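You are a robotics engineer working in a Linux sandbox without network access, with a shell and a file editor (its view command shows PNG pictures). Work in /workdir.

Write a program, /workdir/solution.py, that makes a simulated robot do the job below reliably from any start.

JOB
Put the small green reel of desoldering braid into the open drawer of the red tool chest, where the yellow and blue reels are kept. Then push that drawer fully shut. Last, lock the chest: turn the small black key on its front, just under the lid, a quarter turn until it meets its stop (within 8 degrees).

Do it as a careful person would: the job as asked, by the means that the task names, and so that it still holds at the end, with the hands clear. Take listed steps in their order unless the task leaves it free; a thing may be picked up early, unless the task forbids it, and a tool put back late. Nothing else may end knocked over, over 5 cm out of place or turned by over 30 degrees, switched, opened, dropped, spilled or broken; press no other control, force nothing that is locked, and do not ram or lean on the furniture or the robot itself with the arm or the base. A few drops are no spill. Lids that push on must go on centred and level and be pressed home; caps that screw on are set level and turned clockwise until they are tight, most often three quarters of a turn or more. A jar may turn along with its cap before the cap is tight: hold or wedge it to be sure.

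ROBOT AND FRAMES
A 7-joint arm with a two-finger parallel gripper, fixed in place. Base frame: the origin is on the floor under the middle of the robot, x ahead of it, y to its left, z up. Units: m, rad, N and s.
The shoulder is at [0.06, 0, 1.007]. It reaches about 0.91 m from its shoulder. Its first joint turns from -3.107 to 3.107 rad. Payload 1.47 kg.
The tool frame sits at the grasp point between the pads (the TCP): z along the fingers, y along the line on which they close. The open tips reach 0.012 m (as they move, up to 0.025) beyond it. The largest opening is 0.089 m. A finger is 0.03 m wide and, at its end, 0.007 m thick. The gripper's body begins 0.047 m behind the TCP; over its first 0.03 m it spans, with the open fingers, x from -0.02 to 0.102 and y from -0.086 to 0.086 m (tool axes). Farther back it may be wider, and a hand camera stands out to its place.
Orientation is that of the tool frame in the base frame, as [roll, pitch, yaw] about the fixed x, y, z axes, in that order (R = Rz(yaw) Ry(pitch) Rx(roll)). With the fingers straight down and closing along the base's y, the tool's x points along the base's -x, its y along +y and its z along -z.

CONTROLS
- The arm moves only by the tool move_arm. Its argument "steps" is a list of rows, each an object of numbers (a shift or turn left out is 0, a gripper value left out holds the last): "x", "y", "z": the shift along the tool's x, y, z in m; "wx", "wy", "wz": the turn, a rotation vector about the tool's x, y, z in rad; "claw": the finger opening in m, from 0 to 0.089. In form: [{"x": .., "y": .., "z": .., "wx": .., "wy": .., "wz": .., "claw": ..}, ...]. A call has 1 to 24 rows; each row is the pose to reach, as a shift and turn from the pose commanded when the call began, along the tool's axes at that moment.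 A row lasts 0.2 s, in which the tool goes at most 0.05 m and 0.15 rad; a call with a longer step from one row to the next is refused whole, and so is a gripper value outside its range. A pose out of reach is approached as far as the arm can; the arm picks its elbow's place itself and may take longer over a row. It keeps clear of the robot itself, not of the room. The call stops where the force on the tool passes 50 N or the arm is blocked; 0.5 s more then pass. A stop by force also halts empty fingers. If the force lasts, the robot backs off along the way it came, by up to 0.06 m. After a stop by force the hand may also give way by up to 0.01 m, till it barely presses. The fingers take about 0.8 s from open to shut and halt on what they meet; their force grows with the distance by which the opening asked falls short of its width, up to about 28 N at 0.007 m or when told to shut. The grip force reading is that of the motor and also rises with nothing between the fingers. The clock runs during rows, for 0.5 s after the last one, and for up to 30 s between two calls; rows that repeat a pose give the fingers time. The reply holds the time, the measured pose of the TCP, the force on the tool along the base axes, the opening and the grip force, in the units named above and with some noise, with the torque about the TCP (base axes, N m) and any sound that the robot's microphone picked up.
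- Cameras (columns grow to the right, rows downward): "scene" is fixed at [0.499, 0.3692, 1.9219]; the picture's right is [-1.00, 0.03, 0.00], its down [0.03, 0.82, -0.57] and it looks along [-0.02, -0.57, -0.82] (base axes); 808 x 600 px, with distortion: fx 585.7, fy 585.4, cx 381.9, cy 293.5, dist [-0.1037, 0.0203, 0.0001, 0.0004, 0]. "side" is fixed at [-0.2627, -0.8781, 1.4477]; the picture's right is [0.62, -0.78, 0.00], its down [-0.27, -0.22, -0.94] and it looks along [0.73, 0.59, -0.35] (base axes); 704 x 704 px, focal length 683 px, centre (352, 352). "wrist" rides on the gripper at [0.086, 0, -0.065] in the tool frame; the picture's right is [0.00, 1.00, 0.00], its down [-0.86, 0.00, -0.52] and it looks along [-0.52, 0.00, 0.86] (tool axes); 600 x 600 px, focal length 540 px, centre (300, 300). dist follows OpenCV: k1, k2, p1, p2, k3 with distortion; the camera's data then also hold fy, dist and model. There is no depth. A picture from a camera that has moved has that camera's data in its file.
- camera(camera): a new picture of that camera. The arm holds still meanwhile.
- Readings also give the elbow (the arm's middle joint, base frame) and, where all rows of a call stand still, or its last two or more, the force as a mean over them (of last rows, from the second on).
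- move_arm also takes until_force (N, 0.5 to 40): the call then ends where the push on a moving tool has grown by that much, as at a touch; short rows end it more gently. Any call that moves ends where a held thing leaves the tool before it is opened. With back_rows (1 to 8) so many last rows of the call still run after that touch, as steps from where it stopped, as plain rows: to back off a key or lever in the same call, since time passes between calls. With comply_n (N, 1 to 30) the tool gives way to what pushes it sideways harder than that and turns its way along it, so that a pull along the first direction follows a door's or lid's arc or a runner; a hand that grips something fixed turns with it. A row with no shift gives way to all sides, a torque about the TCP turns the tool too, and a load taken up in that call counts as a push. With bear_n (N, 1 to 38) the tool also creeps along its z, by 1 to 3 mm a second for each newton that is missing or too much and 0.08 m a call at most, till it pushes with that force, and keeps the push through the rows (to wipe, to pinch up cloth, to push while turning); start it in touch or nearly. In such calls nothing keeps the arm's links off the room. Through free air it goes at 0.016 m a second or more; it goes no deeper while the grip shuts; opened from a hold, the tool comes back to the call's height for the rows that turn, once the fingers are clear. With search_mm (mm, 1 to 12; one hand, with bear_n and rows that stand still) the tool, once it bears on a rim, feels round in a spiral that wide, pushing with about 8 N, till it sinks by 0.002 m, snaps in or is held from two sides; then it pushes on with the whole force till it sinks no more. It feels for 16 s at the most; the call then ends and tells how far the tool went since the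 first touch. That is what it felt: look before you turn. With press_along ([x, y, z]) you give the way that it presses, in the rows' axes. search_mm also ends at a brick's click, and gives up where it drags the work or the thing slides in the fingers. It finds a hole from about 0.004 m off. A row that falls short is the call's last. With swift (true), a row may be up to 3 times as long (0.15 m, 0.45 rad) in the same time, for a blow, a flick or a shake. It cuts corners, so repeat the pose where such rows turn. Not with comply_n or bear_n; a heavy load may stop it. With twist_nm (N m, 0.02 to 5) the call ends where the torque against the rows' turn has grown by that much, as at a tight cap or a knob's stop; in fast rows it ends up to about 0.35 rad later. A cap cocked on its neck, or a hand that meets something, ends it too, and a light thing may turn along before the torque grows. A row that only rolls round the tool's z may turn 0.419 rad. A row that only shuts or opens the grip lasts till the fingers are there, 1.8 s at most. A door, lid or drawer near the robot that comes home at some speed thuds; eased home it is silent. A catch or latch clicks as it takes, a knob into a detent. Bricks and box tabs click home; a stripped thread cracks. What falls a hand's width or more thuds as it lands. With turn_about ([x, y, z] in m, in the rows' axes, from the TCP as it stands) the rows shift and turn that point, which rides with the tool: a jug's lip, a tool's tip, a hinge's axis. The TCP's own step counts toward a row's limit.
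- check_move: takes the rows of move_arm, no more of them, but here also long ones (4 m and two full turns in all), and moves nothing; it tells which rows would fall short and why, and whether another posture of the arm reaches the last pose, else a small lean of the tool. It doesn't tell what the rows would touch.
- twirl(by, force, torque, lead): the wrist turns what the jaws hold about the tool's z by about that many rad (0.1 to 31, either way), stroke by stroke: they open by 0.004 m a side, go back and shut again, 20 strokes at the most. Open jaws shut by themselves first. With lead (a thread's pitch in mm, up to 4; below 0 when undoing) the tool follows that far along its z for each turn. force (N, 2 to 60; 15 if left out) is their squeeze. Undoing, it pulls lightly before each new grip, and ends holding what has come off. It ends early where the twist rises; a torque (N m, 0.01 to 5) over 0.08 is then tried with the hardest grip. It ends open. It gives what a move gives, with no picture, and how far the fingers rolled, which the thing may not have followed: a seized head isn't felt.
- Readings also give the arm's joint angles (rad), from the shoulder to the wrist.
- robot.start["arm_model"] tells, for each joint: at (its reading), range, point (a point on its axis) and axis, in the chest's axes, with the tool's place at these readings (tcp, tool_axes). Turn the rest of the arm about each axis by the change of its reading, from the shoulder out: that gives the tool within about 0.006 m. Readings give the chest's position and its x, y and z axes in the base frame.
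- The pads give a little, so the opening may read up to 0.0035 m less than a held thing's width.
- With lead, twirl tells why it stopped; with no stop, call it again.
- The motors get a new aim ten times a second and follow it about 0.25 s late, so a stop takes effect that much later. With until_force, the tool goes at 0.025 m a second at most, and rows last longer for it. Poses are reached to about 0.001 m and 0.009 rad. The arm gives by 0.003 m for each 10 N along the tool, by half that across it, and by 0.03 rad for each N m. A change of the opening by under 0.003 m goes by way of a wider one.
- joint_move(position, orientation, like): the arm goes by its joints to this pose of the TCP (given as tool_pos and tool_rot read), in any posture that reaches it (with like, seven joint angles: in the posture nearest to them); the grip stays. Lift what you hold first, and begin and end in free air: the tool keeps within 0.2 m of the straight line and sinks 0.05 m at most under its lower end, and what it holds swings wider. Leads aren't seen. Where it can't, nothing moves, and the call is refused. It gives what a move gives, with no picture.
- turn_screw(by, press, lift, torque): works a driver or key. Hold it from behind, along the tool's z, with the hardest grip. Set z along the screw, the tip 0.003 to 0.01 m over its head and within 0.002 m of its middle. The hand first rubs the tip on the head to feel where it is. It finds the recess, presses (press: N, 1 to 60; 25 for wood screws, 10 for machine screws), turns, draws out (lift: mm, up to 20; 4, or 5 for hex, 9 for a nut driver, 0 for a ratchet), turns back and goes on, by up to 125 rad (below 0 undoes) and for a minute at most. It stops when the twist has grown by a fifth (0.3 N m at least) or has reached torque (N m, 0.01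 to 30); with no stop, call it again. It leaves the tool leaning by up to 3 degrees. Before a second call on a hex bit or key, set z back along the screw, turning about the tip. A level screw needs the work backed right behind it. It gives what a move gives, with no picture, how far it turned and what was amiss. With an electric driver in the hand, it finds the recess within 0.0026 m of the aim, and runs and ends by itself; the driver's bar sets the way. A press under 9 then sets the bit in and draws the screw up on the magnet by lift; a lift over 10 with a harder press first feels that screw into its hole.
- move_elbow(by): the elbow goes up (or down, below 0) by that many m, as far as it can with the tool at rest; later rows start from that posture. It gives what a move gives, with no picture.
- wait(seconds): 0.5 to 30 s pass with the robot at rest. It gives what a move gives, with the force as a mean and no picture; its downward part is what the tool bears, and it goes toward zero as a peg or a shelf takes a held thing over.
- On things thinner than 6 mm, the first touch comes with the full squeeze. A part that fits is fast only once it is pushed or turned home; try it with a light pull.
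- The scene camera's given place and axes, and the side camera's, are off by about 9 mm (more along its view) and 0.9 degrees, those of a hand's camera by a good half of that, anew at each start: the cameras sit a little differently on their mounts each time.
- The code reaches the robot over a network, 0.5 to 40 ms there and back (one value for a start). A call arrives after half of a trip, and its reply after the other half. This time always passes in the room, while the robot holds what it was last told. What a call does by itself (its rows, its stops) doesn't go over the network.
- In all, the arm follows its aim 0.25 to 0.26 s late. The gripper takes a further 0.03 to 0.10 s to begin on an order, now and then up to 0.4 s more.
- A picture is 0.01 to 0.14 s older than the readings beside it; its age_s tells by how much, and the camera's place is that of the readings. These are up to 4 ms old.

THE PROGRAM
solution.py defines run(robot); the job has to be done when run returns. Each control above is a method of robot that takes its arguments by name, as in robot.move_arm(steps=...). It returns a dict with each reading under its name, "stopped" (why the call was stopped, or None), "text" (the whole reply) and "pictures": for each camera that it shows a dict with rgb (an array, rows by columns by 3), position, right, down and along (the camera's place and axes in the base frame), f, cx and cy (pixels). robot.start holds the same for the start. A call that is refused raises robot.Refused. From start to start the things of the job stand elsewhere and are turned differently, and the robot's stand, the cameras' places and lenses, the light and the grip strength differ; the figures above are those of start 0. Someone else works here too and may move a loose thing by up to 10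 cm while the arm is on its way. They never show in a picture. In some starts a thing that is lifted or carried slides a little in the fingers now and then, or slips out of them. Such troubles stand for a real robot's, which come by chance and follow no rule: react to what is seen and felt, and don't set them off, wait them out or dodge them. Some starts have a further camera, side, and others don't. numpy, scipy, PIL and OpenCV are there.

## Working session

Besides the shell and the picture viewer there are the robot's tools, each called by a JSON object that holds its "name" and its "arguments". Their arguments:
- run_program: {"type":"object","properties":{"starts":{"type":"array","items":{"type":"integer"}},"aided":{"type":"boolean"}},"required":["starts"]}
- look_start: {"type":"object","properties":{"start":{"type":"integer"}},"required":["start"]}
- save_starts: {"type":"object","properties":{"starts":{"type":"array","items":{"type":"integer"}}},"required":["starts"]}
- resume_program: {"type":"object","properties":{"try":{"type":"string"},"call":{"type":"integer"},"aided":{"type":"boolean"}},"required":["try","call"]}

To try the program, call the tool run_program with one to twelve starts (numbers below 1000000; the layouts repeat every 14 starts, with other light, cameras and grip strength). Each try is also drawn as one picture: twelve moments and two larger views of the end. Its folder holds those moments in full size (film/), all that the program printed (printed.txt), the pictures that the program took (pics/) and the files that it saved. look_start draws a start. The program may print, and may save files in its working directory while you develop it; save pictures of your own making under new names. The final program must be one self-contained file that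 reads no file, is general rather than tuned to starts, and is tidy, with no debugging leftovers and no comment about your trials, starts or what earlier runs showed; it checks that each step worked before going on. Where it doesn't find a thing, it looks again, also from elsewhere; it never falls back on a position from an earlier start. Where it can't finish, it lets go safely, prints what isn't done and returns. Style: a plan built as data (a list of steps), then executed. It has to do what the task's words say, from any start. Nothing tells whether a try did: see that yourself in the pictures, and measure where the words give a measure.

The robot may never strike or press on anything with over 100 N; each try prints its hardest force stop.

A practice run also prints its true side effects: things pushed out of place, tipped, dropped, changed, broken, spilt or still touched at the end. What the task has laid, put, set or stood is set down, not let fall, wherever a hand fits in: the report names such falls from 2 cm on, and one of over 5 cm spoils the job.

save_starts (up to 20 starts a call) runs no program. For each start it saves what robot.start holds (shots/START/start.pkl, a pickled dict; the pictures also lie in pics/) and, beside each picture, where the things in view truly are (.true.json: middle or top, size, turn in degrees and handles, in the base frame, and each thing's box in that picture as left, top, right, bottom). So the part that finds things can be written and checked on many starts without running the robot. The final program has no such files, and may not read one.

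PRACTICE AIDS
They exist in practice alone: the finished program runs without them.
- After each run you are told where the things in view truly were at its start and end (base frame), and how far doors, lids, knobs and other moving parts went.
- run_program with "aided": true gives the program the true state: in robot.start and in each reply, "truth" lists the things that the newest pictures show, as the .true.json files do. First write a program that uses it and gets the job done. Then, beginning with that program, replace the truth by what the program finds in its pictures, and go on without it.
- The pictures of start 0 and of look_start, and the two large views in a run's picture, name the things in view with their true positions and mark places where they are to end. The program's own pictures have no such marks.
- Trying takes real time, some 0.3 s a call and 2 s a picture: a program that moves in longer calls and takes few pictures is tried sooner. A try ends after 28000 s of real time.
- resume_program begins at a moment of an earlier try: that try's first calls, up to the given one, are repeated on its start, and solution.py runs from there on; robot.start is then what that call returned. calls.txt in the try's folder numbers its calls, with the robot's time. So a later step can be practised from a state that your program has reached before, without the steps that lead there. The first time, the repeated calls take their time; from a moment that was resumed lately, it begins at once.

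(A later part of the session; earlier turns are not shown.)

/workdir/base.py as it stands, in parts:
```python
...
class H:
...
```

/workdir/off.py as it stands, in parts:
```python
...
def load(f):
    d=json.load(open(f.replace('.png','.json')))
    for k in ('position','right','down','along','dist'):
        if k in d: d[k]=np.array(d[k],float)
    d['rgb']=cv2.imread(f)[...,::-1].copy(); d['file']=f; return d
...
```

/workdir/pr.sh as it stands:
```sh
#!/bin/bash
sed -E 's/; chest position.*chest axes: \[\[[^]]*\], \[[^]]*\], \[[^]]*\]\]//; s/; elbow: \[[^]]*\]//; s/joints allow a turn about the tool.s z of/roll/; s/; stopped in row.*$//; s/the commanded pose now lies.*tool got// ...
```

{"name": "run_program", "arguments": {"starts": [12,5], "aided": true}}

```text
start 12: the program ran to its end; ended at 88 s after 77 calls; force stops 1, the hardest at 50 N; side effects: none; picture: runs/003_start12/film.png
truly, at the start (base frame, m): desoldering braid middle [0.733, -0.245, 0.905], turned -55.0 degrees; inside of the tool chest braid drawer top [0.462, 0.388, 1.114], turned -45.0 degrees; tool chest braid drawer middle [0.441, 0.367, 1.122], slid to 0.15 (shut 0.0, open 0.212); tool chest lock key middle [0.492, 0.347, 1.231], turned to 0.0 degrees (shut 0.0, open 90.0); desoldering braid middle [0.429, 0.355, 1.119], turned -35.0 degrees; desoldering braid middle [0.368, 0.41, 1.119], turned -51.0 degrees
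truly, at the end (base frame, m): desoldering braid middle [0.753, -0.161, 0.905], turned -55.0 degrees; inside of the tool chest braid drawer top [0.568, 0.494, 1.114], turned -45.0 degrees; tool chest braid drawer middle [0.547, 0.474, 1.122], slid to -0.0 (shut 0.0, open 0.212); tool chest lock key middle [0.492, 0.347, 1.231], turned to 90.0 degrees (shut 0.0, open 90.0); tool chest tweezers drawer middle [0.547, 0.474, 1.171], slid to 0.0 (shut 0.0, open 0.212); desoldering braid middle [0.535, 0.461, 1.119], turned -35.0 degrees; tweezers middle [0.567, 0.488, 1.168], turned -41.0 degrees; desoldering braid middle [0.474, 0.516, 1.119], turned -51.0 degrees; tool chest lid middle [0.669, 0.397, 1.29], turned to -0.0 degrees (shut 0.0, open 95.0); tool chest drivers drawer middle [0.645, 0.372, 1.067], slid to 0.0 (shut 0.0, open 0.212); precision screwdriver middle [0.669, 0.393, 1.065], turned -46.0 degrees; cable stub middle [0.722, 0.337, 1.117], turned -43.0 degrees; flux pen middle [0.744, 0.273, 1.171], turned -43.0 degrees; tool chest flux drawer middle [0.746, 0.275, 1.171], slid to 0.0 (shut 0.0, open 0.212); desoldering braid middle [0.6, 0.53, 1.119], turned -39.0 degrees; tool chest boards drawer middle [0.645, 0.372, 1.006], slid to 0.0 (shut 0.0, open 0.212)
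truly, parts that move: tool chest braid drawer slides from 0 (shut) to 212 (open) mm: 150 at the start, -0 to 150 on the way, -0 at the end; tool chest lock key turns from 0 (shut) to 90 (open) degrees: 0 at the start, 0 to 90 on the way, 90 at the end; tool chest lid turns from 0 (shut) to 95 (open) degrees: -0 at the start, -0 to -0 on the way, -0 at the end; tool chest tweezers drawer slides from 0 (shut) to 212 (open) mm: 0 at the start, 0 to 0 on the way, 0 at the end; tool chest flux drawer slides from 0 (shut) to 212 (open) mm: 0 at the start, 0 to 0 on the way, 0 at the end; tool chest drivers drawer slides from 0 (shut) to 212 (open) mm: 0 at the start, 0 to 0 on the way, 0 at the end; tool chest stubs drawer slides from 0 (shut) to 212 (open) mm: 0 at the start, 0 to 0 on the way, 0 at the end; tool chest spools drawer slides from 0 (shut) to 212 (open) mm: 0 at the start, 0 to 0 on the way, 0 at the end
 far: 1, the hardest at 50 N
roll [9.88595873e-02 6.27971948e-02 8.98281055e+01] tq [-0.14128945 -0.04037308  0.02841315]
turn 95 | stopped in row 2: the torque grew by the amount asked; the commanded pose is now the measured one | clock: 81.9; tool_pos: [0.4786, 0.3336, 1.2312]; tool_rot: [-1.574, 0.002, -0.787]; wrist_force: [1.4, -2.2, -0.4]; wrist_torque: [-0.14, 0.0, 0.19]; grip_width: 0.0038; grasp_force: 26.0; joint angles: [0.41, -0.415, 0.246, 2.204, 2.587, 0.281, -0.932]; elbow: [-0.0116, -0.0183, 1.2949]; joints allow a turn about the tool's z of: [4.712, -2.793]; chest position: [0.0001, 0.0, 1.007]; chest axes: [[1.0, 0.0, -0.0001], [0.0, 1.0, 0.0], [0.0001, 0.0, 1.0]]; stops so far: 1, the hardest at 50 N; stopped in row 2: the torque grew by the amount asked; the commanded pose is now the measured one
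roll [-2.16090625e-01 -7.21744748e-02  9.01146337e+01] tq [-0.09921605 -0.18948332 -0.09976095]
cam wrist taken
grip | None | clock: 83.6; tool_pos: [0.4787, 0.3336, 1.2299]; tool_rot: [-1.574, 0.003, -0.787]; wrist_force: [-0.3, -0.1, -0.5]; mean force: [0.28, -0.23, -0.62]; wrist_torque: [-0.03, 0.02, 0.01]; grip_width: 0.02; grasp_force: 0.1; joint angles: [0.407, -0.415, 0.248, 2.206, 2.588, 0.283, -0.934]; elbow: [-0.0111, -0.0158, 1.2947]; joints allow a turn about the tool's z of: [4.712, -2.793]; chest position: [0.0, 0.0, 1.007]; chest axes: [[1.0, 0.0, 0.0], [0.0, 1.0, 0.0], [0.0, 0.0, 1.0]]; stops so far: 1, the hardest at 50 N
go | None | clock: 84.6; tool_pos: [0.44, 0.2945, 1.231]; tool_rot: [-1.574, 0.002, -0.787]; wrist_force: [-0.1, -0.3, -0.5]; wrist_torque: [-0.04, -0.01, -0.02]; grip_width: 0.02; grasp_force: 0.0; joint angles: [0.487, -0.607, 0.171, 2.363, 2.485, 0.255, -0.829]; elbow: [-0.0538, -0.0499, 1.2765]; joints allow a turn about the tool's z of: [4.712, -2.094]; chest position: [0.0, 0.0, 1.007]; chest axes: [[1.0, 0.0, 0.0], [0.0, 1.0, 0.0], [0.0, 0.0, 1.0]]; stops so far: 1, the hardest at 50 N
cam wrist taken
go | None | clock: 87.6; tool_pos: [0.4184, 0.2747, 1.2512]; tool_rot: [1.719, -1.569, 2.208]; wrist_force: [0.2, -0.8, 0.2]; wrist_torque: [-0.06, 0.03, -0.02]; grip_width: 0.02; grasp_force: 0.0; joint angles: [0.105, -0.824, 0.435, 2.473, 2.152, 0.431, -1.862]; elbow: [-0.1256, 0.0001, 1.241]; joints allow a turn about the tool's z of: [6.283, -0.698]; chest position: [0.0, 0.0, 1.007]; chest axes: [[1.0, 0.0, 0.0], [0.0, 1.0, 0.0], [0.0, 0.0, 1.0]]; stops so far: 1, the hardest at 50 N
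cam wrist taken

start 5: the program crashed; ended at 0 s after 1 calls; force stops 0; side effects: none; picture: runs/003_start5/film.png
truly, at the start (base frame, m): desoldering braid middle [0.089, -0.809, 0.905], turned -156.0 degrees; inside of the tool chest braid drawer top [0.564, -0.497, 1.114], turned -135.0 degrees; tool chest braid drawer middle [0.544, -0.477, 1.122], slid to 0.15 (shut 0.0, open 0.212); tool chest lock key middle [0.523, -0.527, 1.231], turned to 0.0 degrees (shut 0.0, open 90.0)
truly, at the end (base frame, m): desoldering braid middle [0.089, -0.809, 0.905], turned -156.0 degrees; inside of the tool chest braid drawer top [0.564, -0.497, 1.114], turned -135.0 degrees; tool chest braid drawer middle [0.544, -0.477, 1.122], slid to 0.15 (shut 0.0, open 0.212); tool chest lock key middle [0.523, -0.527, 1.231], turned to 0.0 degrees (shut 0.0, open 90.0)
truly, parts that move: tool chest braid drawer slides from 0 (shut) to 212 (open) mm: 150 at the start, 150 to 150 on the way, 150 at the end; tool chest lock key turns from 0 (shut) to 90 (open) degrees: 0 at the start, 0 to 0 on the way, 0 at the end
[-0.82625094 -0.08487722 -0.07222405  1.2082913   0.0698003   1.32351388
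 -0.10760333] 9.294449141893313e-05
Traceback (most recent call last):
  File "solution.py", line 65, in run
    h.jm(p,R,q); h.cam()
    ~~~~^^^^^^^
  File "solution.py", line 52, in jm
    return s.take(s.r.joint_move(position=[float(a) for a in p],orientation=[float(a) for a in Rot.from_matrix(R).as_euler('xyz')],**kw),'jm')
                  ~~~~~~~~~~~~~~^^^^^^^^^^^^^^^^^^^^^^^^^^^^^^^^^^^^^^^^^^^^^^^^^^^^^^^^^^^^^^^^^^^^^^^^^^^^^^^^^^^^^^^^^^^^^^^^^^^^^^^^
Refused: it found no way there; nothing moved
```

```bash
cd /workdir; ./pr.sh runs/003_start12/printed.txt | grep -v '^cam' | sed 's/; stops so far.*//; s/rot: [^;]*; //; s/joint angles/q/; s/grip_width/w/; s/grasp_force/gf/; s/clock/t/' | cut -c1-300
```

```text
[ 0.78522461 -0.5361788  -0.12696441  1.58695989  0.02087915  1.393979
 -0.12909273] 3.7604687660378565e-05
jm | None | t: 3.2; pos: [0.3628, 0.2173, 1.3804]; force: [0.0, 0.1, 0.2]; torque: [-0.01, 0.01, 0.02]; w: 0.089; gf: 0.1; q: [-0.648, -0.682, 0.421, 1.529, 0.862, 1.714, -0.675]
go | None | t: 4.8; pos: [0.3623, 0.2583, 1.3128]; force: [0.2, 0.1, 0.2]; torque: [0.0, -0.07, 0.01]; w: 0.089; gf: 0.1; q: [-0.194, -0.897, 0.375, 2.091, 0.88, 1.126, -0.679]; roll: [0.0, -3.665]
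go | None | t: 5.5; pos: [0.3617, 0.2613, 1.3105]; force: [0.9, -0.1, -0.3]; torque: [-0.04, 0.0, -0.03]; w: 0.089; gf: 0.0; q: [-0.164, -0.902, 0.377, 2.11, 0.866, 1.089, -0.658]; roll: [0.0, -3.665]
go | None | t: 7.6; pos: [0.3632, 0.2604, 1.3105]; force: [0.6, 0.1, -0.6]; torque: [0.0, 0.04, 0.0]; w: 0.089; gf: 0.1; q: [-0.18, -0.902, 0.38, 2.107, 0.876, 1.096, 0.372]; roll: [0.0, -4.712]
go | None | t: 8.3; pos: [0.3633, 0.2605, 1.3105]; force: [0.2, 0.4, 0.8]; torque: [-0.01, 0.02, -0.02]; w: 0.089; gf: 0.0; q: [-0.18, -0.901, 0.38, 2.107, 0.876, 1.096, 0.368]; roll: [0.0, -4.712]
go | None | t: 11.9; pos: [0.3617, 0.2598, 1.3114]; force: [-0.5, 0.5, 0.1]; torque: [0.01, 0.01, 0.01]; w: 0.089; gf: 0.1; q: [0.3, -0.806, 0.192, 2.152, 0.49, 0.876, -1.456]; roll: [2.094, -2.618]
go | None | t: 12.6; pos: [0.3629, 0.2601, 1.3104]; force: [-0.7, 1.0, 0.1]; torque: [-0.02, 0.01, 0.0]; w: 0.089; gf: 0.1; q: [0.298, -0.801, 0.194, 2.147, 0.48, 0.881, -1.459]; roll: [2.094, -2.618]
go | None | t: 15.0; pos: [0.3775, 0.2735, 1.3505]; force: [-0.2, -0.4, -0.5]; torque: [0.03, 0.0, 0.0]; w: 0.089; gf: 0.1; q: [-0.068, -0.37, 0.461, 1.4, 0.351, 1.573, -0.288]; roll: [3.665, -2.967]
go | None | t: 15.7; pos: [0.376, 0.2743, 1.3526]; force: [-0.3, -0.4, 0.7]; torque: [-0.02, -0.02, 0.01]; w: 0.089; gf: 0.1; q: [-0.068, -0.368, 0.463, 1.391, 0.349, 1.576, -0.286]; roll: [3.665, -2.967]
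go | None | t: 18.8; pos: [0.5611, -0.0093, 1.2317]; force: [0.2, 0.1, 0.5]; torque: [0.0, 0.01, 0.02]; w: 0.089; gf: 0.0; q: [-0.314, -0.25, 0.192, 1.731, 0.229, 1.159, -0.374]; roll: [3.491, -2.793]
go | None | t: 21.1; pos: [0.6941, -0.2309, 1.0734]; force: [-0.5, 0.1, -1.3]; torque: [-0.01, 0.0, -0.02]; w: 0.089; gf: 0.0; q: [-0.41, 0.295, 0.07, 1.562, -0.026, 0.763, 0.01]; roll: [3.142, -3.491]
go | None | t: 22.2; pos: [0.732, -0.2443, 0.9673]; force: [-0.4, 0.6, 0.5]; torque: [0.03, 0.05, -0.01]; w: 0.0642; gf: 0.0; q: [-0.426, 0.508, 0.094, 1.562, -0.084, 0.552, 0.058]; roll: [3.491, -3.491]
[ 0.741 -0.213  0.905]
go | None | t: 23.9; pos: [0.7407, -0.2126, 0.9406]; force: [0.1, -0.6, 0.6]; torque: [0.02, -0.01, 0.0]; w: 0.0642; gf: 0.0; q: [-0.356, 0.529, 0.068, 1.606, -0.122, 0.487, 0.14]; roll: [3.491, -3.665]
touch | stopped in row 4: the force on the tool changed by as much as was asked;  | t: 25.3; pos: [0.7411, -0.2128, 0.9357]; force: [-0.5, -0.3, 1.0]; torque: [0.03, -0.01, -0.02]; w: 0.0642; gf: 0.6; q: [-0.356, 0.536, 0.066, 1.611, -0.12, 0.471, 0.138]; roll: [3.491, -3.665]
go | None | t: 26.0; pos: [0.7408, -0.2127, 0.9392]; force: [-0.7, -0.6, 0.3]; torque: [-0.01, 0.01, -0.01]; w: 0.0642; gf: 0.0; q: [-0.363, 0.531, 0.075, 1.609, -0.115, 0.478, 0.124]; roll: [3.491, -3.665]
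grip | None | t: 27.3; pos: [0.7412, -0.2126, 0.9394]; force: [0.4, 0.8, 0.4]; mean force: [-0.01, 0.12, -0.05]; torque: [0.02, 0.02, 0.0]; w: 0.0001; gf: 21.3; q: [-0.356, 0.534, 0.068, 1.602, -0.124, 0.485, 0.131]; roll: [3.491, -3.665]
lift | None | t: 28.3; pos: [0.7405, -0.2129, 0.9802]; force: [-0.8, 0.2, -0.2]; torque: [0.01, 0.0, -0.01]; w: 0.0001; gf: 21.6; q: [-0.367, 0.487, 0.082, 1.553, -0.101, 0.578, 0.11]; roll: [3.491, -3.491]
carry | None | t: 30.8; pos: [0.5557, 0.0981, 0.9719]; force: [0.2, -0.3, 0.1]; torque: [-0.01, 0.03, -0.02]; w: 0.0001; gf: 21.4; q: [-0.251, -0.171, 0.415, 2.382, 0.518, 0.461, -0.719]; roll: [4.189, -2.443]
rise | None | t: 32.5; pos: [0.5536, 0.0962, 1.2]; force: [0.7, 0.3, -0.3]; torque: [0.03, 0.01, 0.04]; w: 0.0001; gf: 21.4; q: [-0.241, -0.199, 0.246, 1.742, 0.428, 1.232, -0.841]; roll: [4.014, -2.269]
go | None | t: 34.2; pos: [0.4441, 0.2742, 1.1979]; force: [1.0, -0.2, 0.8]; torque: [0.01, -0.01, -0.01]; w: 0.0001; gf: 21.3; q: [-0.166, -0.456, 0.543, 1.929, 0.468, 1.143, -0.49]; roll: [3.84, -2.793]
go | None | t: 35.2; pos: [0.4453, 0.2742, 1.1546]; force: [0.5, 0.2, 0.3]; torque: [0.02, -0.03, 0.0]; w: 0.0001; gf: 21.7; q: [-0.164, -0.492, 0.567, 2.073, 0.518, 1.025, -0.545]; roll: [3.84, -2.793]
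setdown | stopped in row 6: the force on the tool changed by as much as was asked;  | t: 36.9; pos: [0.4442, 0.2763, 1.1425]; force: [-0.5, 0.4, 0.4]; torque: [0.03, 0.0, -0.02]; w: 0.0001; gf: 21.8; q: [-0.155, -0.496, 0.574, 2.11, 0.527, 0.991, -0.546]; roll: [3.84, -2.793]
grip | None | t: 38.3; pos: [0.4442, 0.2764, 1.1423]; force: [0.2, -0.1, 0.4]; mean force: [0.27, -0.16, 0.41]; torque: [-0.01, 0.0, 0.03]; w: 0.0559; gf: 0.1; q: [-0.157, -0.492, 0.576, 2.105, 0.522, 0.997, -0.541]; roll: [3.84, -2.793]
go | None | t: 39.2; pos: [0.43, 0.2591, 1.2019]; force: [0.8, 0.1, -0.8]; torque: [0.02, 0.02, 0.02]; w: 0.0559; gf: 0.2; q: [-0.15, -0.52, 0.492, 1.97, 0.496, 1.175, -0.525]; roll: [3.84, -2.793]
go | None | t: 40.4; pos: [0.398, 0.2542, 1.31]; force: [0.1, 0.0, 0.2]; torque: [0.03, 0.01, 0.03]; w: 0.0559; gf: 0.0; q: [-0.15, -0.454, 0.45, 1.595, 0.424, 1.477, -0.412]; roll: [3.84, -2.793]
go | None | t: 41.7; pos: [0.3084, 0.2329, 1.2153]; force: [-0.3, 0.2, 0.2]; torque: [0.02, -0.03, 0.01]; w: 0.0001; gf: 22.7; q: [0.026, -1.141, 0.309, 2.443, 0.768, 1.075, -0.621]; roll: [0.698, -3.84]
go | None | t: 42.6; pos: [0.3163, 0.2386, 1.1471]; force: [-0.5, -0.3, -0.2]; torque: [-0.02, 0.02, -0.02]; w: 0.0001; gf: 22.3; q: [0.065, -1.201, 0.394, 2.651, 0.88, 0.925, -0.695]; roll: [0.698, -3.84]
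push | None | t: 44.8; pos: [0.3407, 0.2678, 1.1486]; force: [-1.3, -0.8, -0.3]; torque: [0.02, 0.02, -0.03]; w: 0.0001; gf: 22.1; q: [0.042, -1.059, 0.48, 2.578, 0.927, 0.827, -0.7]; roll: [0.349, -3.84]
tip u -0.15170198169888707
push | None | t: 47.5; pos: [0.3778, 0.3043, 1.1462]; force: [-1.3, -0.5, 0.9]; torque: [-0.02, 0.04, -0.01]; w: 0.0001; gf: 21.9; q: [-0.007, -0.86, 0.585, 2.471, 0.969, 0.702, -0.714]; roll: [0.0, -3.84]
tip u -0.09965892260355716
push | None | t: 50.0; pos: [0.4131, 0.3385, 1.1471]; force: [-0.7, -1.0, 0.7]; torque: [-0.01, 0.04, -0.01]; w: 0.0001; gf: 22.0; q: [-0.101, -0.689, 0.705, 2.339, 0.96, 0.623, -0.702]; roll: [0.524, -3.84]
tip u -0.05051500131109211
push | None | t: 51.5; pos: [0.4274, 0.3536, 1.1472]; force: [-1.4, -1.4, 0.3]; torque: [-0.01, 0.01, 0.0]; w: 0.0001; gf: 21.6; q: [-0.14, -0.621, 0.764, 2.292, 0.946, 0.571, -0.691]; roll: [2.793, -3.84]
tip u -0.02972606194420762
push | None | t: 52.5; pos: [0.4345, 0.3609, 1.1471]; force: [-1.1, 0.5, 0.5]; torque: [0.02, 0.06, 0.0]; w: 0.0001; gf: 21.6; q: [-0.159, -0.583, 0.791, 2.262, 0.935, 0.555, -0.681]; roll: [2.967, -3.84]
tip u -0.01954372429512136
push | stopped in row 2: the force on the tool passed its limit at 50 N (the readings are from after the stop); the commanded pose is now the measured one | t: 53.4; pos: [0.4355, 0.3617, 1.1478]; force: [0.8, 0.7, -0.6]; torque: [0.0, 0.0, -0.02]; w: 0.0001; gf: 21.9; q: [-0.161, -0.578, 0.791, 2.2
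tip u -0.01827093208898555
go | None | t: 54.5; pos: [0.3911, 0.3187, 1.175]; force: [-0.1, 0.4, 0.6]; torque: [-0.01, -0.03, -0.03]; w: 0.0001; gf: 22.8; q: [-0.059, -0.794, 0.602, 2.353, 0.918, 0.733, -0.668]; roll: [0.0, -3.84]
go | None | t: 56.0; pos: [0.4352, 0.2874, 1.231]; force: [0.4, -0.1, 0.3]; torque: [0.04, -0.01, 0.0]; w: 0.0301; gf: 0.0; q: [0.093, -0.738, 0.457, 2.452, 2.286, 0.445, -2.021]; roll: [6.283, -0.873]
go | None | t: 57.1; pos: [0.4469, 0.3028, 1.2288]; force: [0.0, -0.8, -0.1]; torque: [0.03, -0.04, 0.01]; w: 0.0301; gf: 0.0; q: [0.038, -0.681, 0.524, 2.398, 2.353, 0.436, -2.068]; roll: [6.283, -0.873]
go | None | t: 60.0; pos: [0.4477, 0.3028, 1.2324]; force: [-0.3, 0.9, -0.6]; torque: [0.0, 0.01, 0.01]; w: 0.0301; gf: 0.0; q: [0.548, -0.559, 0.12, 2.32, 2.541, 0.244, -0.913]; roll: [4.712, -2.443]
go | None | t: 60.8; pos: [0.447, 0.302, 1.2319]; force: [0.1, 0.2, 0.1]; torque: [0.06, 0.0, 0.0]; w: 0.0301; gf: 0.1; q: [0.543, -0.562, 0.124, 2.327, 2.539, 0.248, -0.923]; roll: [4.712, -2.443]
go | None | t: 63.7; pos: [0.4477, 0.3028, 1.2307]; force: [0.6, -0.4, 0.9]; torque: [-0.01, -0.02, -0.01]; w: 0.0301; gf: 0.1; q: [0.037, -0.679, 0.518, 2.398, 2.347, 0.449, -2.068]; roll: [6.283, -0.873]
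go | None | t: 66.0; pos: [0.4786, 0.3336, 1.2308]; force: [-0.2, -0.2, 1.1]; torque: [0.04, 0.0, -0.03]; w: 0.0301; gf: 0.1; q: [-0.052, -0.529, 0.621, 2.262, 2.443, 0.429, -2.178]; roll: [6.283, -1.222]
grip | None | t: 67.2; pos: [0.4788, 0.3333, 1.2309]; force: [0.8, -0.9, 0.1]; mean force: [0.33, -0.41, 0.21]; torque: [-0.19, 0.23, 0.02]; w: 0.0038; gf: 26.1; q: [-0.047, -0.525, 0.62, 2.257, 2.426, 0.417, -2.164]; roll: [6.283, -1.222]
grip | None | t: 67.9; pos: [0.4788, 0.3333, 1.2309]; force: [0.6, -0.9, 0.9]; mean force: [0.53, -0.62, 0.58]; torque: [-0.2, 0.23, -0.03]; w: 0.0038; gf: 26.1; q: [-0.047, -0.525, 0.62, 2.257, 2.428, 0.417, -2.166]; roll: [6.283, -1.222]
turn 15 | None | t: 70.6; pos: [0.4787, 0.3335, 1.2308]; force: [1.1, -1.6, -2.1]; torque: [-0.26, 0.27, 0.06]; w: 0.0038; gf: 25.8; q: [0.014, -0.504, 0.574, 2.25, 2.475, 0.393, -1.977]; roll: [5.934, -1.571]
roll [-0.27376107  0.19797835 14.9985324 ] tq [-0.03905677 -0.37755328  0.00529982]
turn 30 | None | t: 72.5; pos: [0.4788, 0.3334, 1.2309]; force: [1.0, -2.7, -4.6]; torque: [-0.26, 0.29, 0.07]; w: 0.0038; gf: 26.0; q: [0.098, -0.478, 0.506, 2.243, 2.475, 0.372, -1.752]; roll: [5.76, -1.745]
roll [ 0.0668552  -0.08438011 30.125794  ] tq [-0.13461202 -0.3714943   0.02171606]
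turn 45 | None | t: 74.4; pos: [0.4787, 0.3335, 1.231]; force: [3.7, 0.2, -5.9]; torque: [-0.25, 0.24, 0.12]; w: 0.0038; gf: 26.2; q: [0.166, -0.461, 0.452, 2.232, 2.501, 0.344, -1.548]; roll: [5.411, -2.094]
roll [-0.20676118 -0.05842194 44.90820949] tq [-0.15961556 -0.33008085 -0.0083371 ]
turn 60 | None | t: 76.3; pos: [0.4787, 0.3334, 1.231]; force: [2.1, -2.8, -4.9]; torque: [-0.18, 0.19, 0.15]; w: 0.0038; gf: 26.4; q: [0.241, -0.443, 0.389, 2.227, 2.522, 0.333, -1.332]; roll: [5.236, -2.269]
roll [1.65871018e-01 1.19859561e-02 6.02062171e+01] tq [-0.15250628 -0.26015257  0.00790419]
turn 75 | None | t: 78.2; pos: [0.4787, 0.3335, 1.2311]; force: [2.0, -2.0, -5.9]; torque: [-0.22, 0.16, 0.18]; w: 0.0038; gf: 26.1; q: [0.305, -0.431, 0.335, 2.218, 2.55, 0.312, -1.127]; roll: [4.887, -2.618]
roll [ 9.51316379e-03 -2.25136894e-02  7.48166151e+01] tq [-0.21219353 -0.24408762 -0.04236913]
turn 85 | None | t: 79.8; pos: [0.4787, 0.3335, 1.2312]; force: [3.1, -0.1, -5.9]; torque: [-0.05, 0.1, -0.28]; w: 0.0038; gf: 26.3; q: [0.387, -0.419, 0.265, 2.208, 2.58, 0.288, -1.005]; roll: [4.712, -2.793]
roll [-1.30023918e-01  1.69478014e-02  8.51298805e+01] tq [-0.12951073  0.26993701  0.03551033]
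turn 90 | None | t: 81.0; pos: [0.4787, 0.3335, 1.2311]; force: [3.2, -1.2, -5.4]; torque: [-0.08, 0.12, 0.04]; w: 0.0038; gf: 25.7; q: [0.407, -0.417, 0.246, 2.21, 2.594, 0.291, -0.944]; roll: [4.712, -2.793]; heard: click
roll [9.88595873e-02 6.27971948e-02 8.98281055e+01] tq [-0.14128945 -0.04037308  0.02841315]
turn 95 | stopped in row 2: the torque grew by the amount asked; the commanded pose is now the measured one | t: 81.9; pos: [0.4786, 0.3336, 1.2312]; force: [1.4, -2.2, -0.4]; torque: [-0.14, 0.0, 0.19]; w: 0.0038; gf: 26.0; q: [0.41, -0.415, 0.246, 2.204, 2.587, 0.281, -0.932]; roll: [4.712, -2.793
roll [-2.16090625e-01 -7.21744748e-02  9.01146337e+01] tq [-0.09921605 -0.18948332 -0.09976095]
grip | None | t: 83.6; pos: [0.4787, 0.3336, 1.2299]; force: [-0.3, -0.1, -0.5]; mean force: [0.28, -0.23, -0.62]; torque: [-0.03, 0.02, 0.01]; w: 0.02; gf: 0.1; q: [0.407, -0.415, 0.248, 2.206, 2.588, 0.283, -0.934]; roll: [4.712, -2.793]
go | None | t: 84.6; pos: [0.44, 0.2945, 1.231]; force: [-0.1, -0.3, -0.5]; torque: [-0.04, -0.01, -0.02]; w: 0.02; gf: 0.0; q: [0.487, -0.607, 0.171, 2.363, 2.485, 0.255, -0.829]; roll: [4.712, -2.094]
go | None | t: 87.6; pos: [0.4184, 0.2747, 1.2512]; force: [0.2, -0.8, 0.2]; torque: [-0.06, 0.03, -0.02]; w: 0.02; gf: 0.0; q: [0.105, -0.824, 0.435, 2.473, 2.152, 0.431, -1.862]; roll: [6.283, -0.698]
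```

View /workdir/runs/003_start12/film.png

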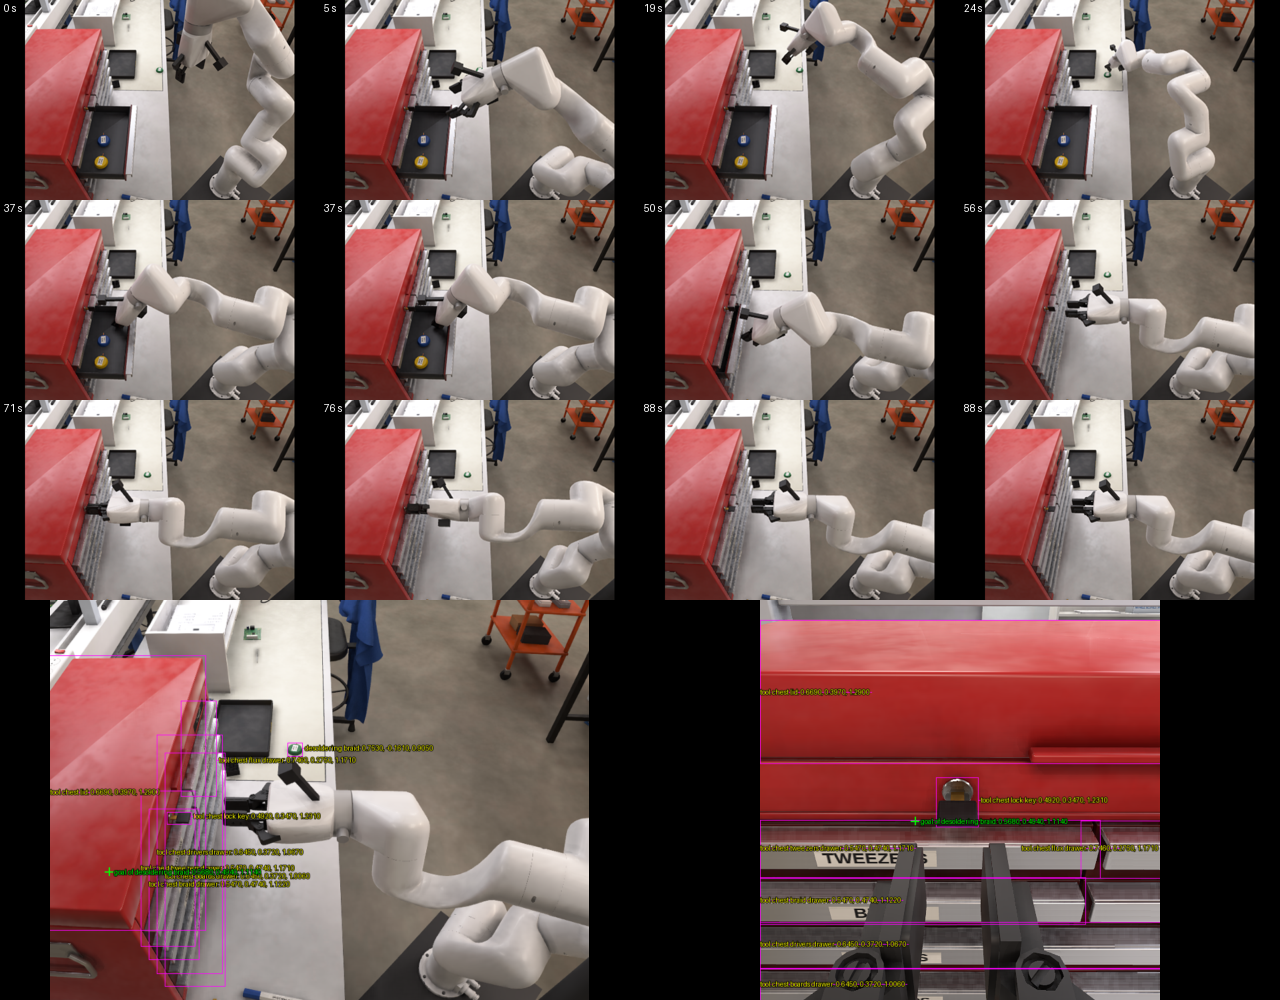

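{"name": "save_starts", "arguments": {"starts": [20,21,22,23,24,25,26,27,28,29,30,31,32,33,34,35,36,37,38,39]}}

```text
shots/20: start.pkl, pics/000_scene.true.json, pics/000_wrist.true.json, pics/000_side.true.json
shots/21: start.pkl, pics/000_scene.true.json, pics/000_wrist.true.json, pics/000_side.true.json
shots/22: start.pkl, pics/000_scene.true.json, pics/000_wrist.true.json, pics/000_side.true.json
shots/23: start.pkl, pics/000_scene.true.json, pics/000_wrist.true.json, pics/000_side.true.json
shots/24: start.pkl, pics/000_scene.true.json, pics/000_wrist.true.json, pics/000_side.true.json
shots/25: start.pkl, pics/000_scene.true.json, pics/000_wrist.true.json, pics/000_side.true.json
shots/26: start.pkl, pics/000_scene.true.json, pics/000_wrist.true.json, pics/000_side.true.json
shots/27: start.pkl, pics/000_scene.true.json, pics/000_wrist.true.json, pics/000_side.true.json
shots/28: start.pkl, pics/000_scene.true.json, pics/000_wrist.true.json, pics/000_side.true.json
shots/29: start.pkl, pics/000_scene.true.json, pics/000_wrist.true.json, pics/000_side.true.json
shots/30: start.pkl, pics/000_scene.true.json, pics/000_wrist.true.json, pics/000_side.true.json
shots/31: start.pkl, pics/000_scene.true.json, pics/000_wrist.true.json, pics/000_side.true.json
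shots/32: start.pkl, pics/000_scene.true.json, pics/000_wrist.true.json, pics/000_side.true.json
shots/33: start.pkl, pics/000_scene.true.json, pics/000_wrist.true.json, pics/000_side.true.json
shots/34: start.pkl, pics/000_scene.true.json, pics/000_wrist.true.json, pics/000_side.true.json
shots/35: start.pkl, pics/000_scene.true.json, pics/000_wrist.true.json, pics/000_side.true.json
shots/36: start.pkl, pics/000_scene.true.json, pics/000_wrist.true.json, pics/000_side.true.json
shots/37: start.pkl, pics/000_scene.true.json, pics/000_wrist.true.json, pics/000_side.true.json
shots/38: start.pkl, pics/000_scene.true.json, pics/000_wrist.true.json, pics/000_side.true.json
shots/39: start.pkl, pics/000_scene.true.json, pics/000_wrist.true.json, pics/000_side.true.json
```

{"name": "save_starts", "arguments": {"starts": [40,41,42,43,44,45,46,47,48,49,50,51,52,53,54,55,56,57,58,59]}}

```text
shots/40: start.pkl, pics/000_scene.true.json, pics/000_wrist.true.json, pics/000_side.true.json
shots/41: start.pkl, pics/000_scene.true.json, pics/000_wrist.true.json, pics/000_side.true.json
shots/42: start.pkl, pics/000_scene.true.json, pics/000_wrist.true.json, pics/000_side.true.json
shots/43: start.pkl, pics/000_scene.true.json, pics/000_wrist.true.json, pics/000_side.true.json
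shots/44: start.pkl, pics/000_scene.true.json, pics/000_wrist.true.json, pics/000_side.true.json
shots/45: start.pkl, pics/000_scene.true.json, pics/000_wrist.true.json, pics/000_side.true.json
shots/46: start.pkl, pics/000_scene.true.json, pics/000_wrist.true.json, pics/000_side.true.json
shots/47: start.pkl, pics/000_scene.true.json, pics/000_wrist.true.json, pics/000_side.true.json
shots/48: start.pkl, pics/000_scene.true.json, pics/000_wrist.true.json, pics/000_side.true.json
shots/49: start.pkl, pics/000_scene.true.json, pics/000_wrist.true.json, pics/000_side.true.json
shots/50: start.pkl, pics/000_scene.true.json, pics/000_wrist.true.json, pics/000_side.true.json
shots/51: start.pkl, pics/000_scene.true.json, pics/000_wrist.true.json, pics/000_side.true.json
shots/52: start.pkl, pics/000_scene.true.json, pics/000_wrist.true.json, pics/000_side.true.json
shots/53: start.pkl, pics/000_scene.true.json, pics/000_wrist.true.json, pics/000_side.true.json
shots/54: start.pkl, pics/000_scene.true.json, pics/000_wrist.true.json, pics/000_side.true.json
shots/55: start.pkl, pics/000_scene.true.json, pics/000_wrist.true.json, pics/000_side.true.json
shots/56: start.pkl, pics/000_scene.true.json, pics/000_wrist.true.json, pics/000_side.true.json
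shots/57: start.pkl, pics/000_scene.true.json, pics/000_wrist.true.json, pics/000_side.true.json
shots/58: start.pkl, pics/000_scene.true.json, pics/000_wrist.true.json, pics/000_side.true.json
shots/59: start.pkl, pics/000_scene.true.json, pics/000_wrist.true.json, pics/000_side.true.json
```

```bash
cd /workdir; cat base.py > solution.py; cat >> solution.py <<'E'
def run(robot):
    h=H(robot)
    print(robot.check_move(steps=[{'x':-.05}]))
    print(robot.check_move(steps=[{'x':-.05},{'x':-.9}]))
    print(robot.check_move(steps=[{'wz':-2.5}]))
    r=robot.move_arm(steps=[{'wz':-.4*i} for i in range(1,7)]); print({k:v for k,v in r.items() if k!='text'})
E
```

```text
(no output)
```

{"name": "run_program", "arguments": {"starts": [0], "aided": true}}

```text
start 0: the program ran to its end; ended at 2 s after 4 calls; force stops 0; side effects: none; picture: runs/006_start0/film.png
truly, at the start (base frame, m): desoldering braid middle [0.393, -0.708, 0.905], turned -6.0 degrees; inside of the tool chest braid drawer top [0.651, 0.047, 1.114], turned -90.0 degrees; tool chest braid drawer middle [0.622, 0.047, 1.122], slid to 0.15 (shut 0.0, open 0.212); tool chest lock key middle [0.643, -0.003, 1.231], turned to 0.0 degrees (shut 0.0, open 90.0); desoldering braid middle [0.6, 0.13, 1.119], turned -96.0 degrees; desoldering braid middle [0.604, 0.047, 1.119], turned -80.0 degrees
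truly, at the end (base frame, m): desoldering braid middle [0.393, -0.708, 0.905], turned -6.0 degrees; inside of the tool chest braid drawer top [0.651, 0.047, 1.114], turned -90.0 degrees; tool chest braid drawer middle [0.622, 0.047, 1.122], slid to 0.15 (shut 0.0, open 0.212); tool chest lock key middle [0.643, -0.003, 1.231], turned to 0.0 degrees (shut 0.0, open 90.0); desoldering braid middle [0.6, 0.13, 1.119], turned -96.0 degrees; desoldering braid middle [0.604, 0.047, 1.119], turned -80.0 degrees
truly, parts that move: tool chest braid drawer slides from 0 (shut) to 212 (open) mm: 150 at the start, 150 to 150 on the way, 150 at the end; tool chest lock key turns from 0 (shut) to 90 (open) degrees: 0 at the start, 0 to 0 on the way, 0 at the end
op_z': [0.9, 0.911]}, {'name': 'inside of the tool chest braid drawer', 'top': [0.651, 0.047, 1.114], 'size': [0.261, 0.249], 'yaw': -90.0}, {'name': 'tool chest braid drawer', 'centre': [0.622, 0.047, 1.122], 'handles': [[0.494, 0.047, 1.144]], 'moves': 'slides', 'axis': [-1.0, 0.0, 0.0], 'now': 0.15, 'shut_open': [0.0, 0.212]}, {'name': 'tool chest lock key', 'centre': [0.643, -0.003, 1.231], 'handles': [[0.635, -0.003, 1.231]], 'moves': 'turns', 'axis': [1.0, 0.0, 0.0], 'pivot': [0.66, -0.003, 1.231], 'now': 0.0, 'shut_open': [0.0, 90.0]}, {'name': 'desoldering braid', 'centre': [0.6, 0.13, 1.119], 'size': [0.046, 0.046, 0.011], 'yaw': -96.0, 'tilt': 0, 'foot_top_z': [1.114, 1.125]}, {'name': 'desoldering braid', 'centre': [0.604, 0.047, 1.119], 'size': [0.046, 0.046, 0.011], 'yaw': -80.0, 'tilt': 0, 'foot_top_z': [1.114, 1.125]}], 'pictures': {}}
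{'stopped': None, 'clock': 2.0, 'tool_pos': [0.302, 0.1062, 1.3405], 'tool_rot': [-3.138, 0.0, -1.793], 'wrist_force': [-1.2, -1.1, -0.3], 'wrist_torque': [-0.04, -0.02, -0.02], 'grip_width': 0.089, 'grasp_force': 0.1, 'joint angles': [2.681, -0.747, -0.478, 0.944, -0.925, 2.737, -3.056], 'elbow': [0.2173, -0.0529, 1.252], 'out of reach, approached as far as the arm can': "row 4 (row 4: the arm would meet the robot's body; short by 0.0 m and 0.244 rad)", "joints allow a turn about the tool's z of": [6.283, 0.0], 'chest position': [-0.0001, -0.0001, 1.0071], 'chest axes': [[1.0, 0.0001, 0.0], [-0.0001, 1.0, 0.0], [0.0, 0.0, 1.0]], 'truth': [{'name': 'desoldering braid', 'centre': [0.393, -0.708, 0.905], 'size': [0.046, 0.046, 0.011], 'yaw': -6.0, 'tilt': 0, 'foot_top_z': [0.9, 0.911]}, {'name': 'inside of the tool chest braid drawer', 'top': [0.651, 0.047, 1.114], 'size': [0.261, 0.249], 'yaw': -90.0}, {'name': 'tool chest braid drawer', 'centre': [0.622, 0.047, 1.122], 'handles': [[0.494, 0.047, 1.144]], 'moves': 'slides', 'axis': [-1.0, 0.0, 0.0], 'now': 0.15, 'shut_open': [0.0, 0.212]}, {'name': 'tool chest lock key', 'centre': [0.643, -0.003, 1.231], 'handles': [[0.635, -0.003, 1.231]], 'moves': 'turns', 'axis': [1.0, 0.0, 0.0], 'pivot': [0.66, -0.003, 1.231], 'now': 0.0, 'shut_open': [0.0, 90.0]}, {'name': 'desoldering braid', 'centre': [0.6, 0.13, 1.119], 'size': [0.046, 0.046, 0.011], 'yaw': -96.0, 'tilt': 0, 'foot_top_z': [1.114, 1.125]}, {'name': 'desoldering braid', 'centre': [0.604, 0.047, 1.119], 'size': [0.046, 0.046, 0.011], 'yaw': -80.0, 'tilt': 0, 'foot_top_z': [1.114, 1.125]}], 'pictures': {}}
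```

```bash
cd /workdir; head -3 runs/006_start0/printed.txt | sed "s/'truth'.*//" | cut -c1-900; python3 - <<'E'
import pickle,collections,numpy as np
c=collections.Counter(); k1=[]
for s in range(60):
    d=pickle.load(open(f'shots/{s}/start.pkl','rb'))
    for n,p in d['pictures'].items():
        c[(n,p.get('model'),p['rgb'].shape,tuple(sorted(p)))]+=1
        if 'dist' in p: k1.append(p['dist'])
for k,v in c.items(): print(k,v)
print(np.min(k1,0),np.max(k1,0))
E
```

```text
{'stopped': None, 'text': 'every row is in reach', 'every row is in reach': '', 
{'stopped': None, 'text': 'would fall short: row 2 (row 2: the arm is stretched; short by 0.791 m and 0.0 rad; no clear posture reaches the last pose from here)', 'would fall short': 'row 2 (row 2: the arm is stretched; short by 0.791 m and 0.0 rad; no clear posture reaches the last pose from here)', 
{'stopped': None, 'text': "would fall short: row 1 (row 1: the arm would meet the robot's body; short by 0.0 m and 1.152 rad; another posture of the arm reaches the last pose)", 'would fall short': "row 1 (row 1: the arm would meet the robot's body; short by 0.0 m and 1.152 rad; another posture of the arm reaches the last pose)", 
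('scene', 'radial', (600, 808, 3), ('age_s', 'along', 'cx', 'cy', 'dist', 'down', 'f', 'fy', 'model', 'position', 'rgb', 'right')) 60
('wrist', None, (600, 600, 3), ('age_s', 'along', 'cx', 'cy', 'down', 'f', 'position', 'rgb', 'right')) 60
('side', None, (704, 704, 3), ('age_s', 'along', 'cx', 'cy', 'down', 'f', 'position', 'rgb', 'right')) 60
[-1.037e-01  2.030e-02  1.000e-04  4.000e-04  0.000e+00] [-1.037e-01  2.030e-02  1.000e-04  4.000e-04  0.000e+00]
```

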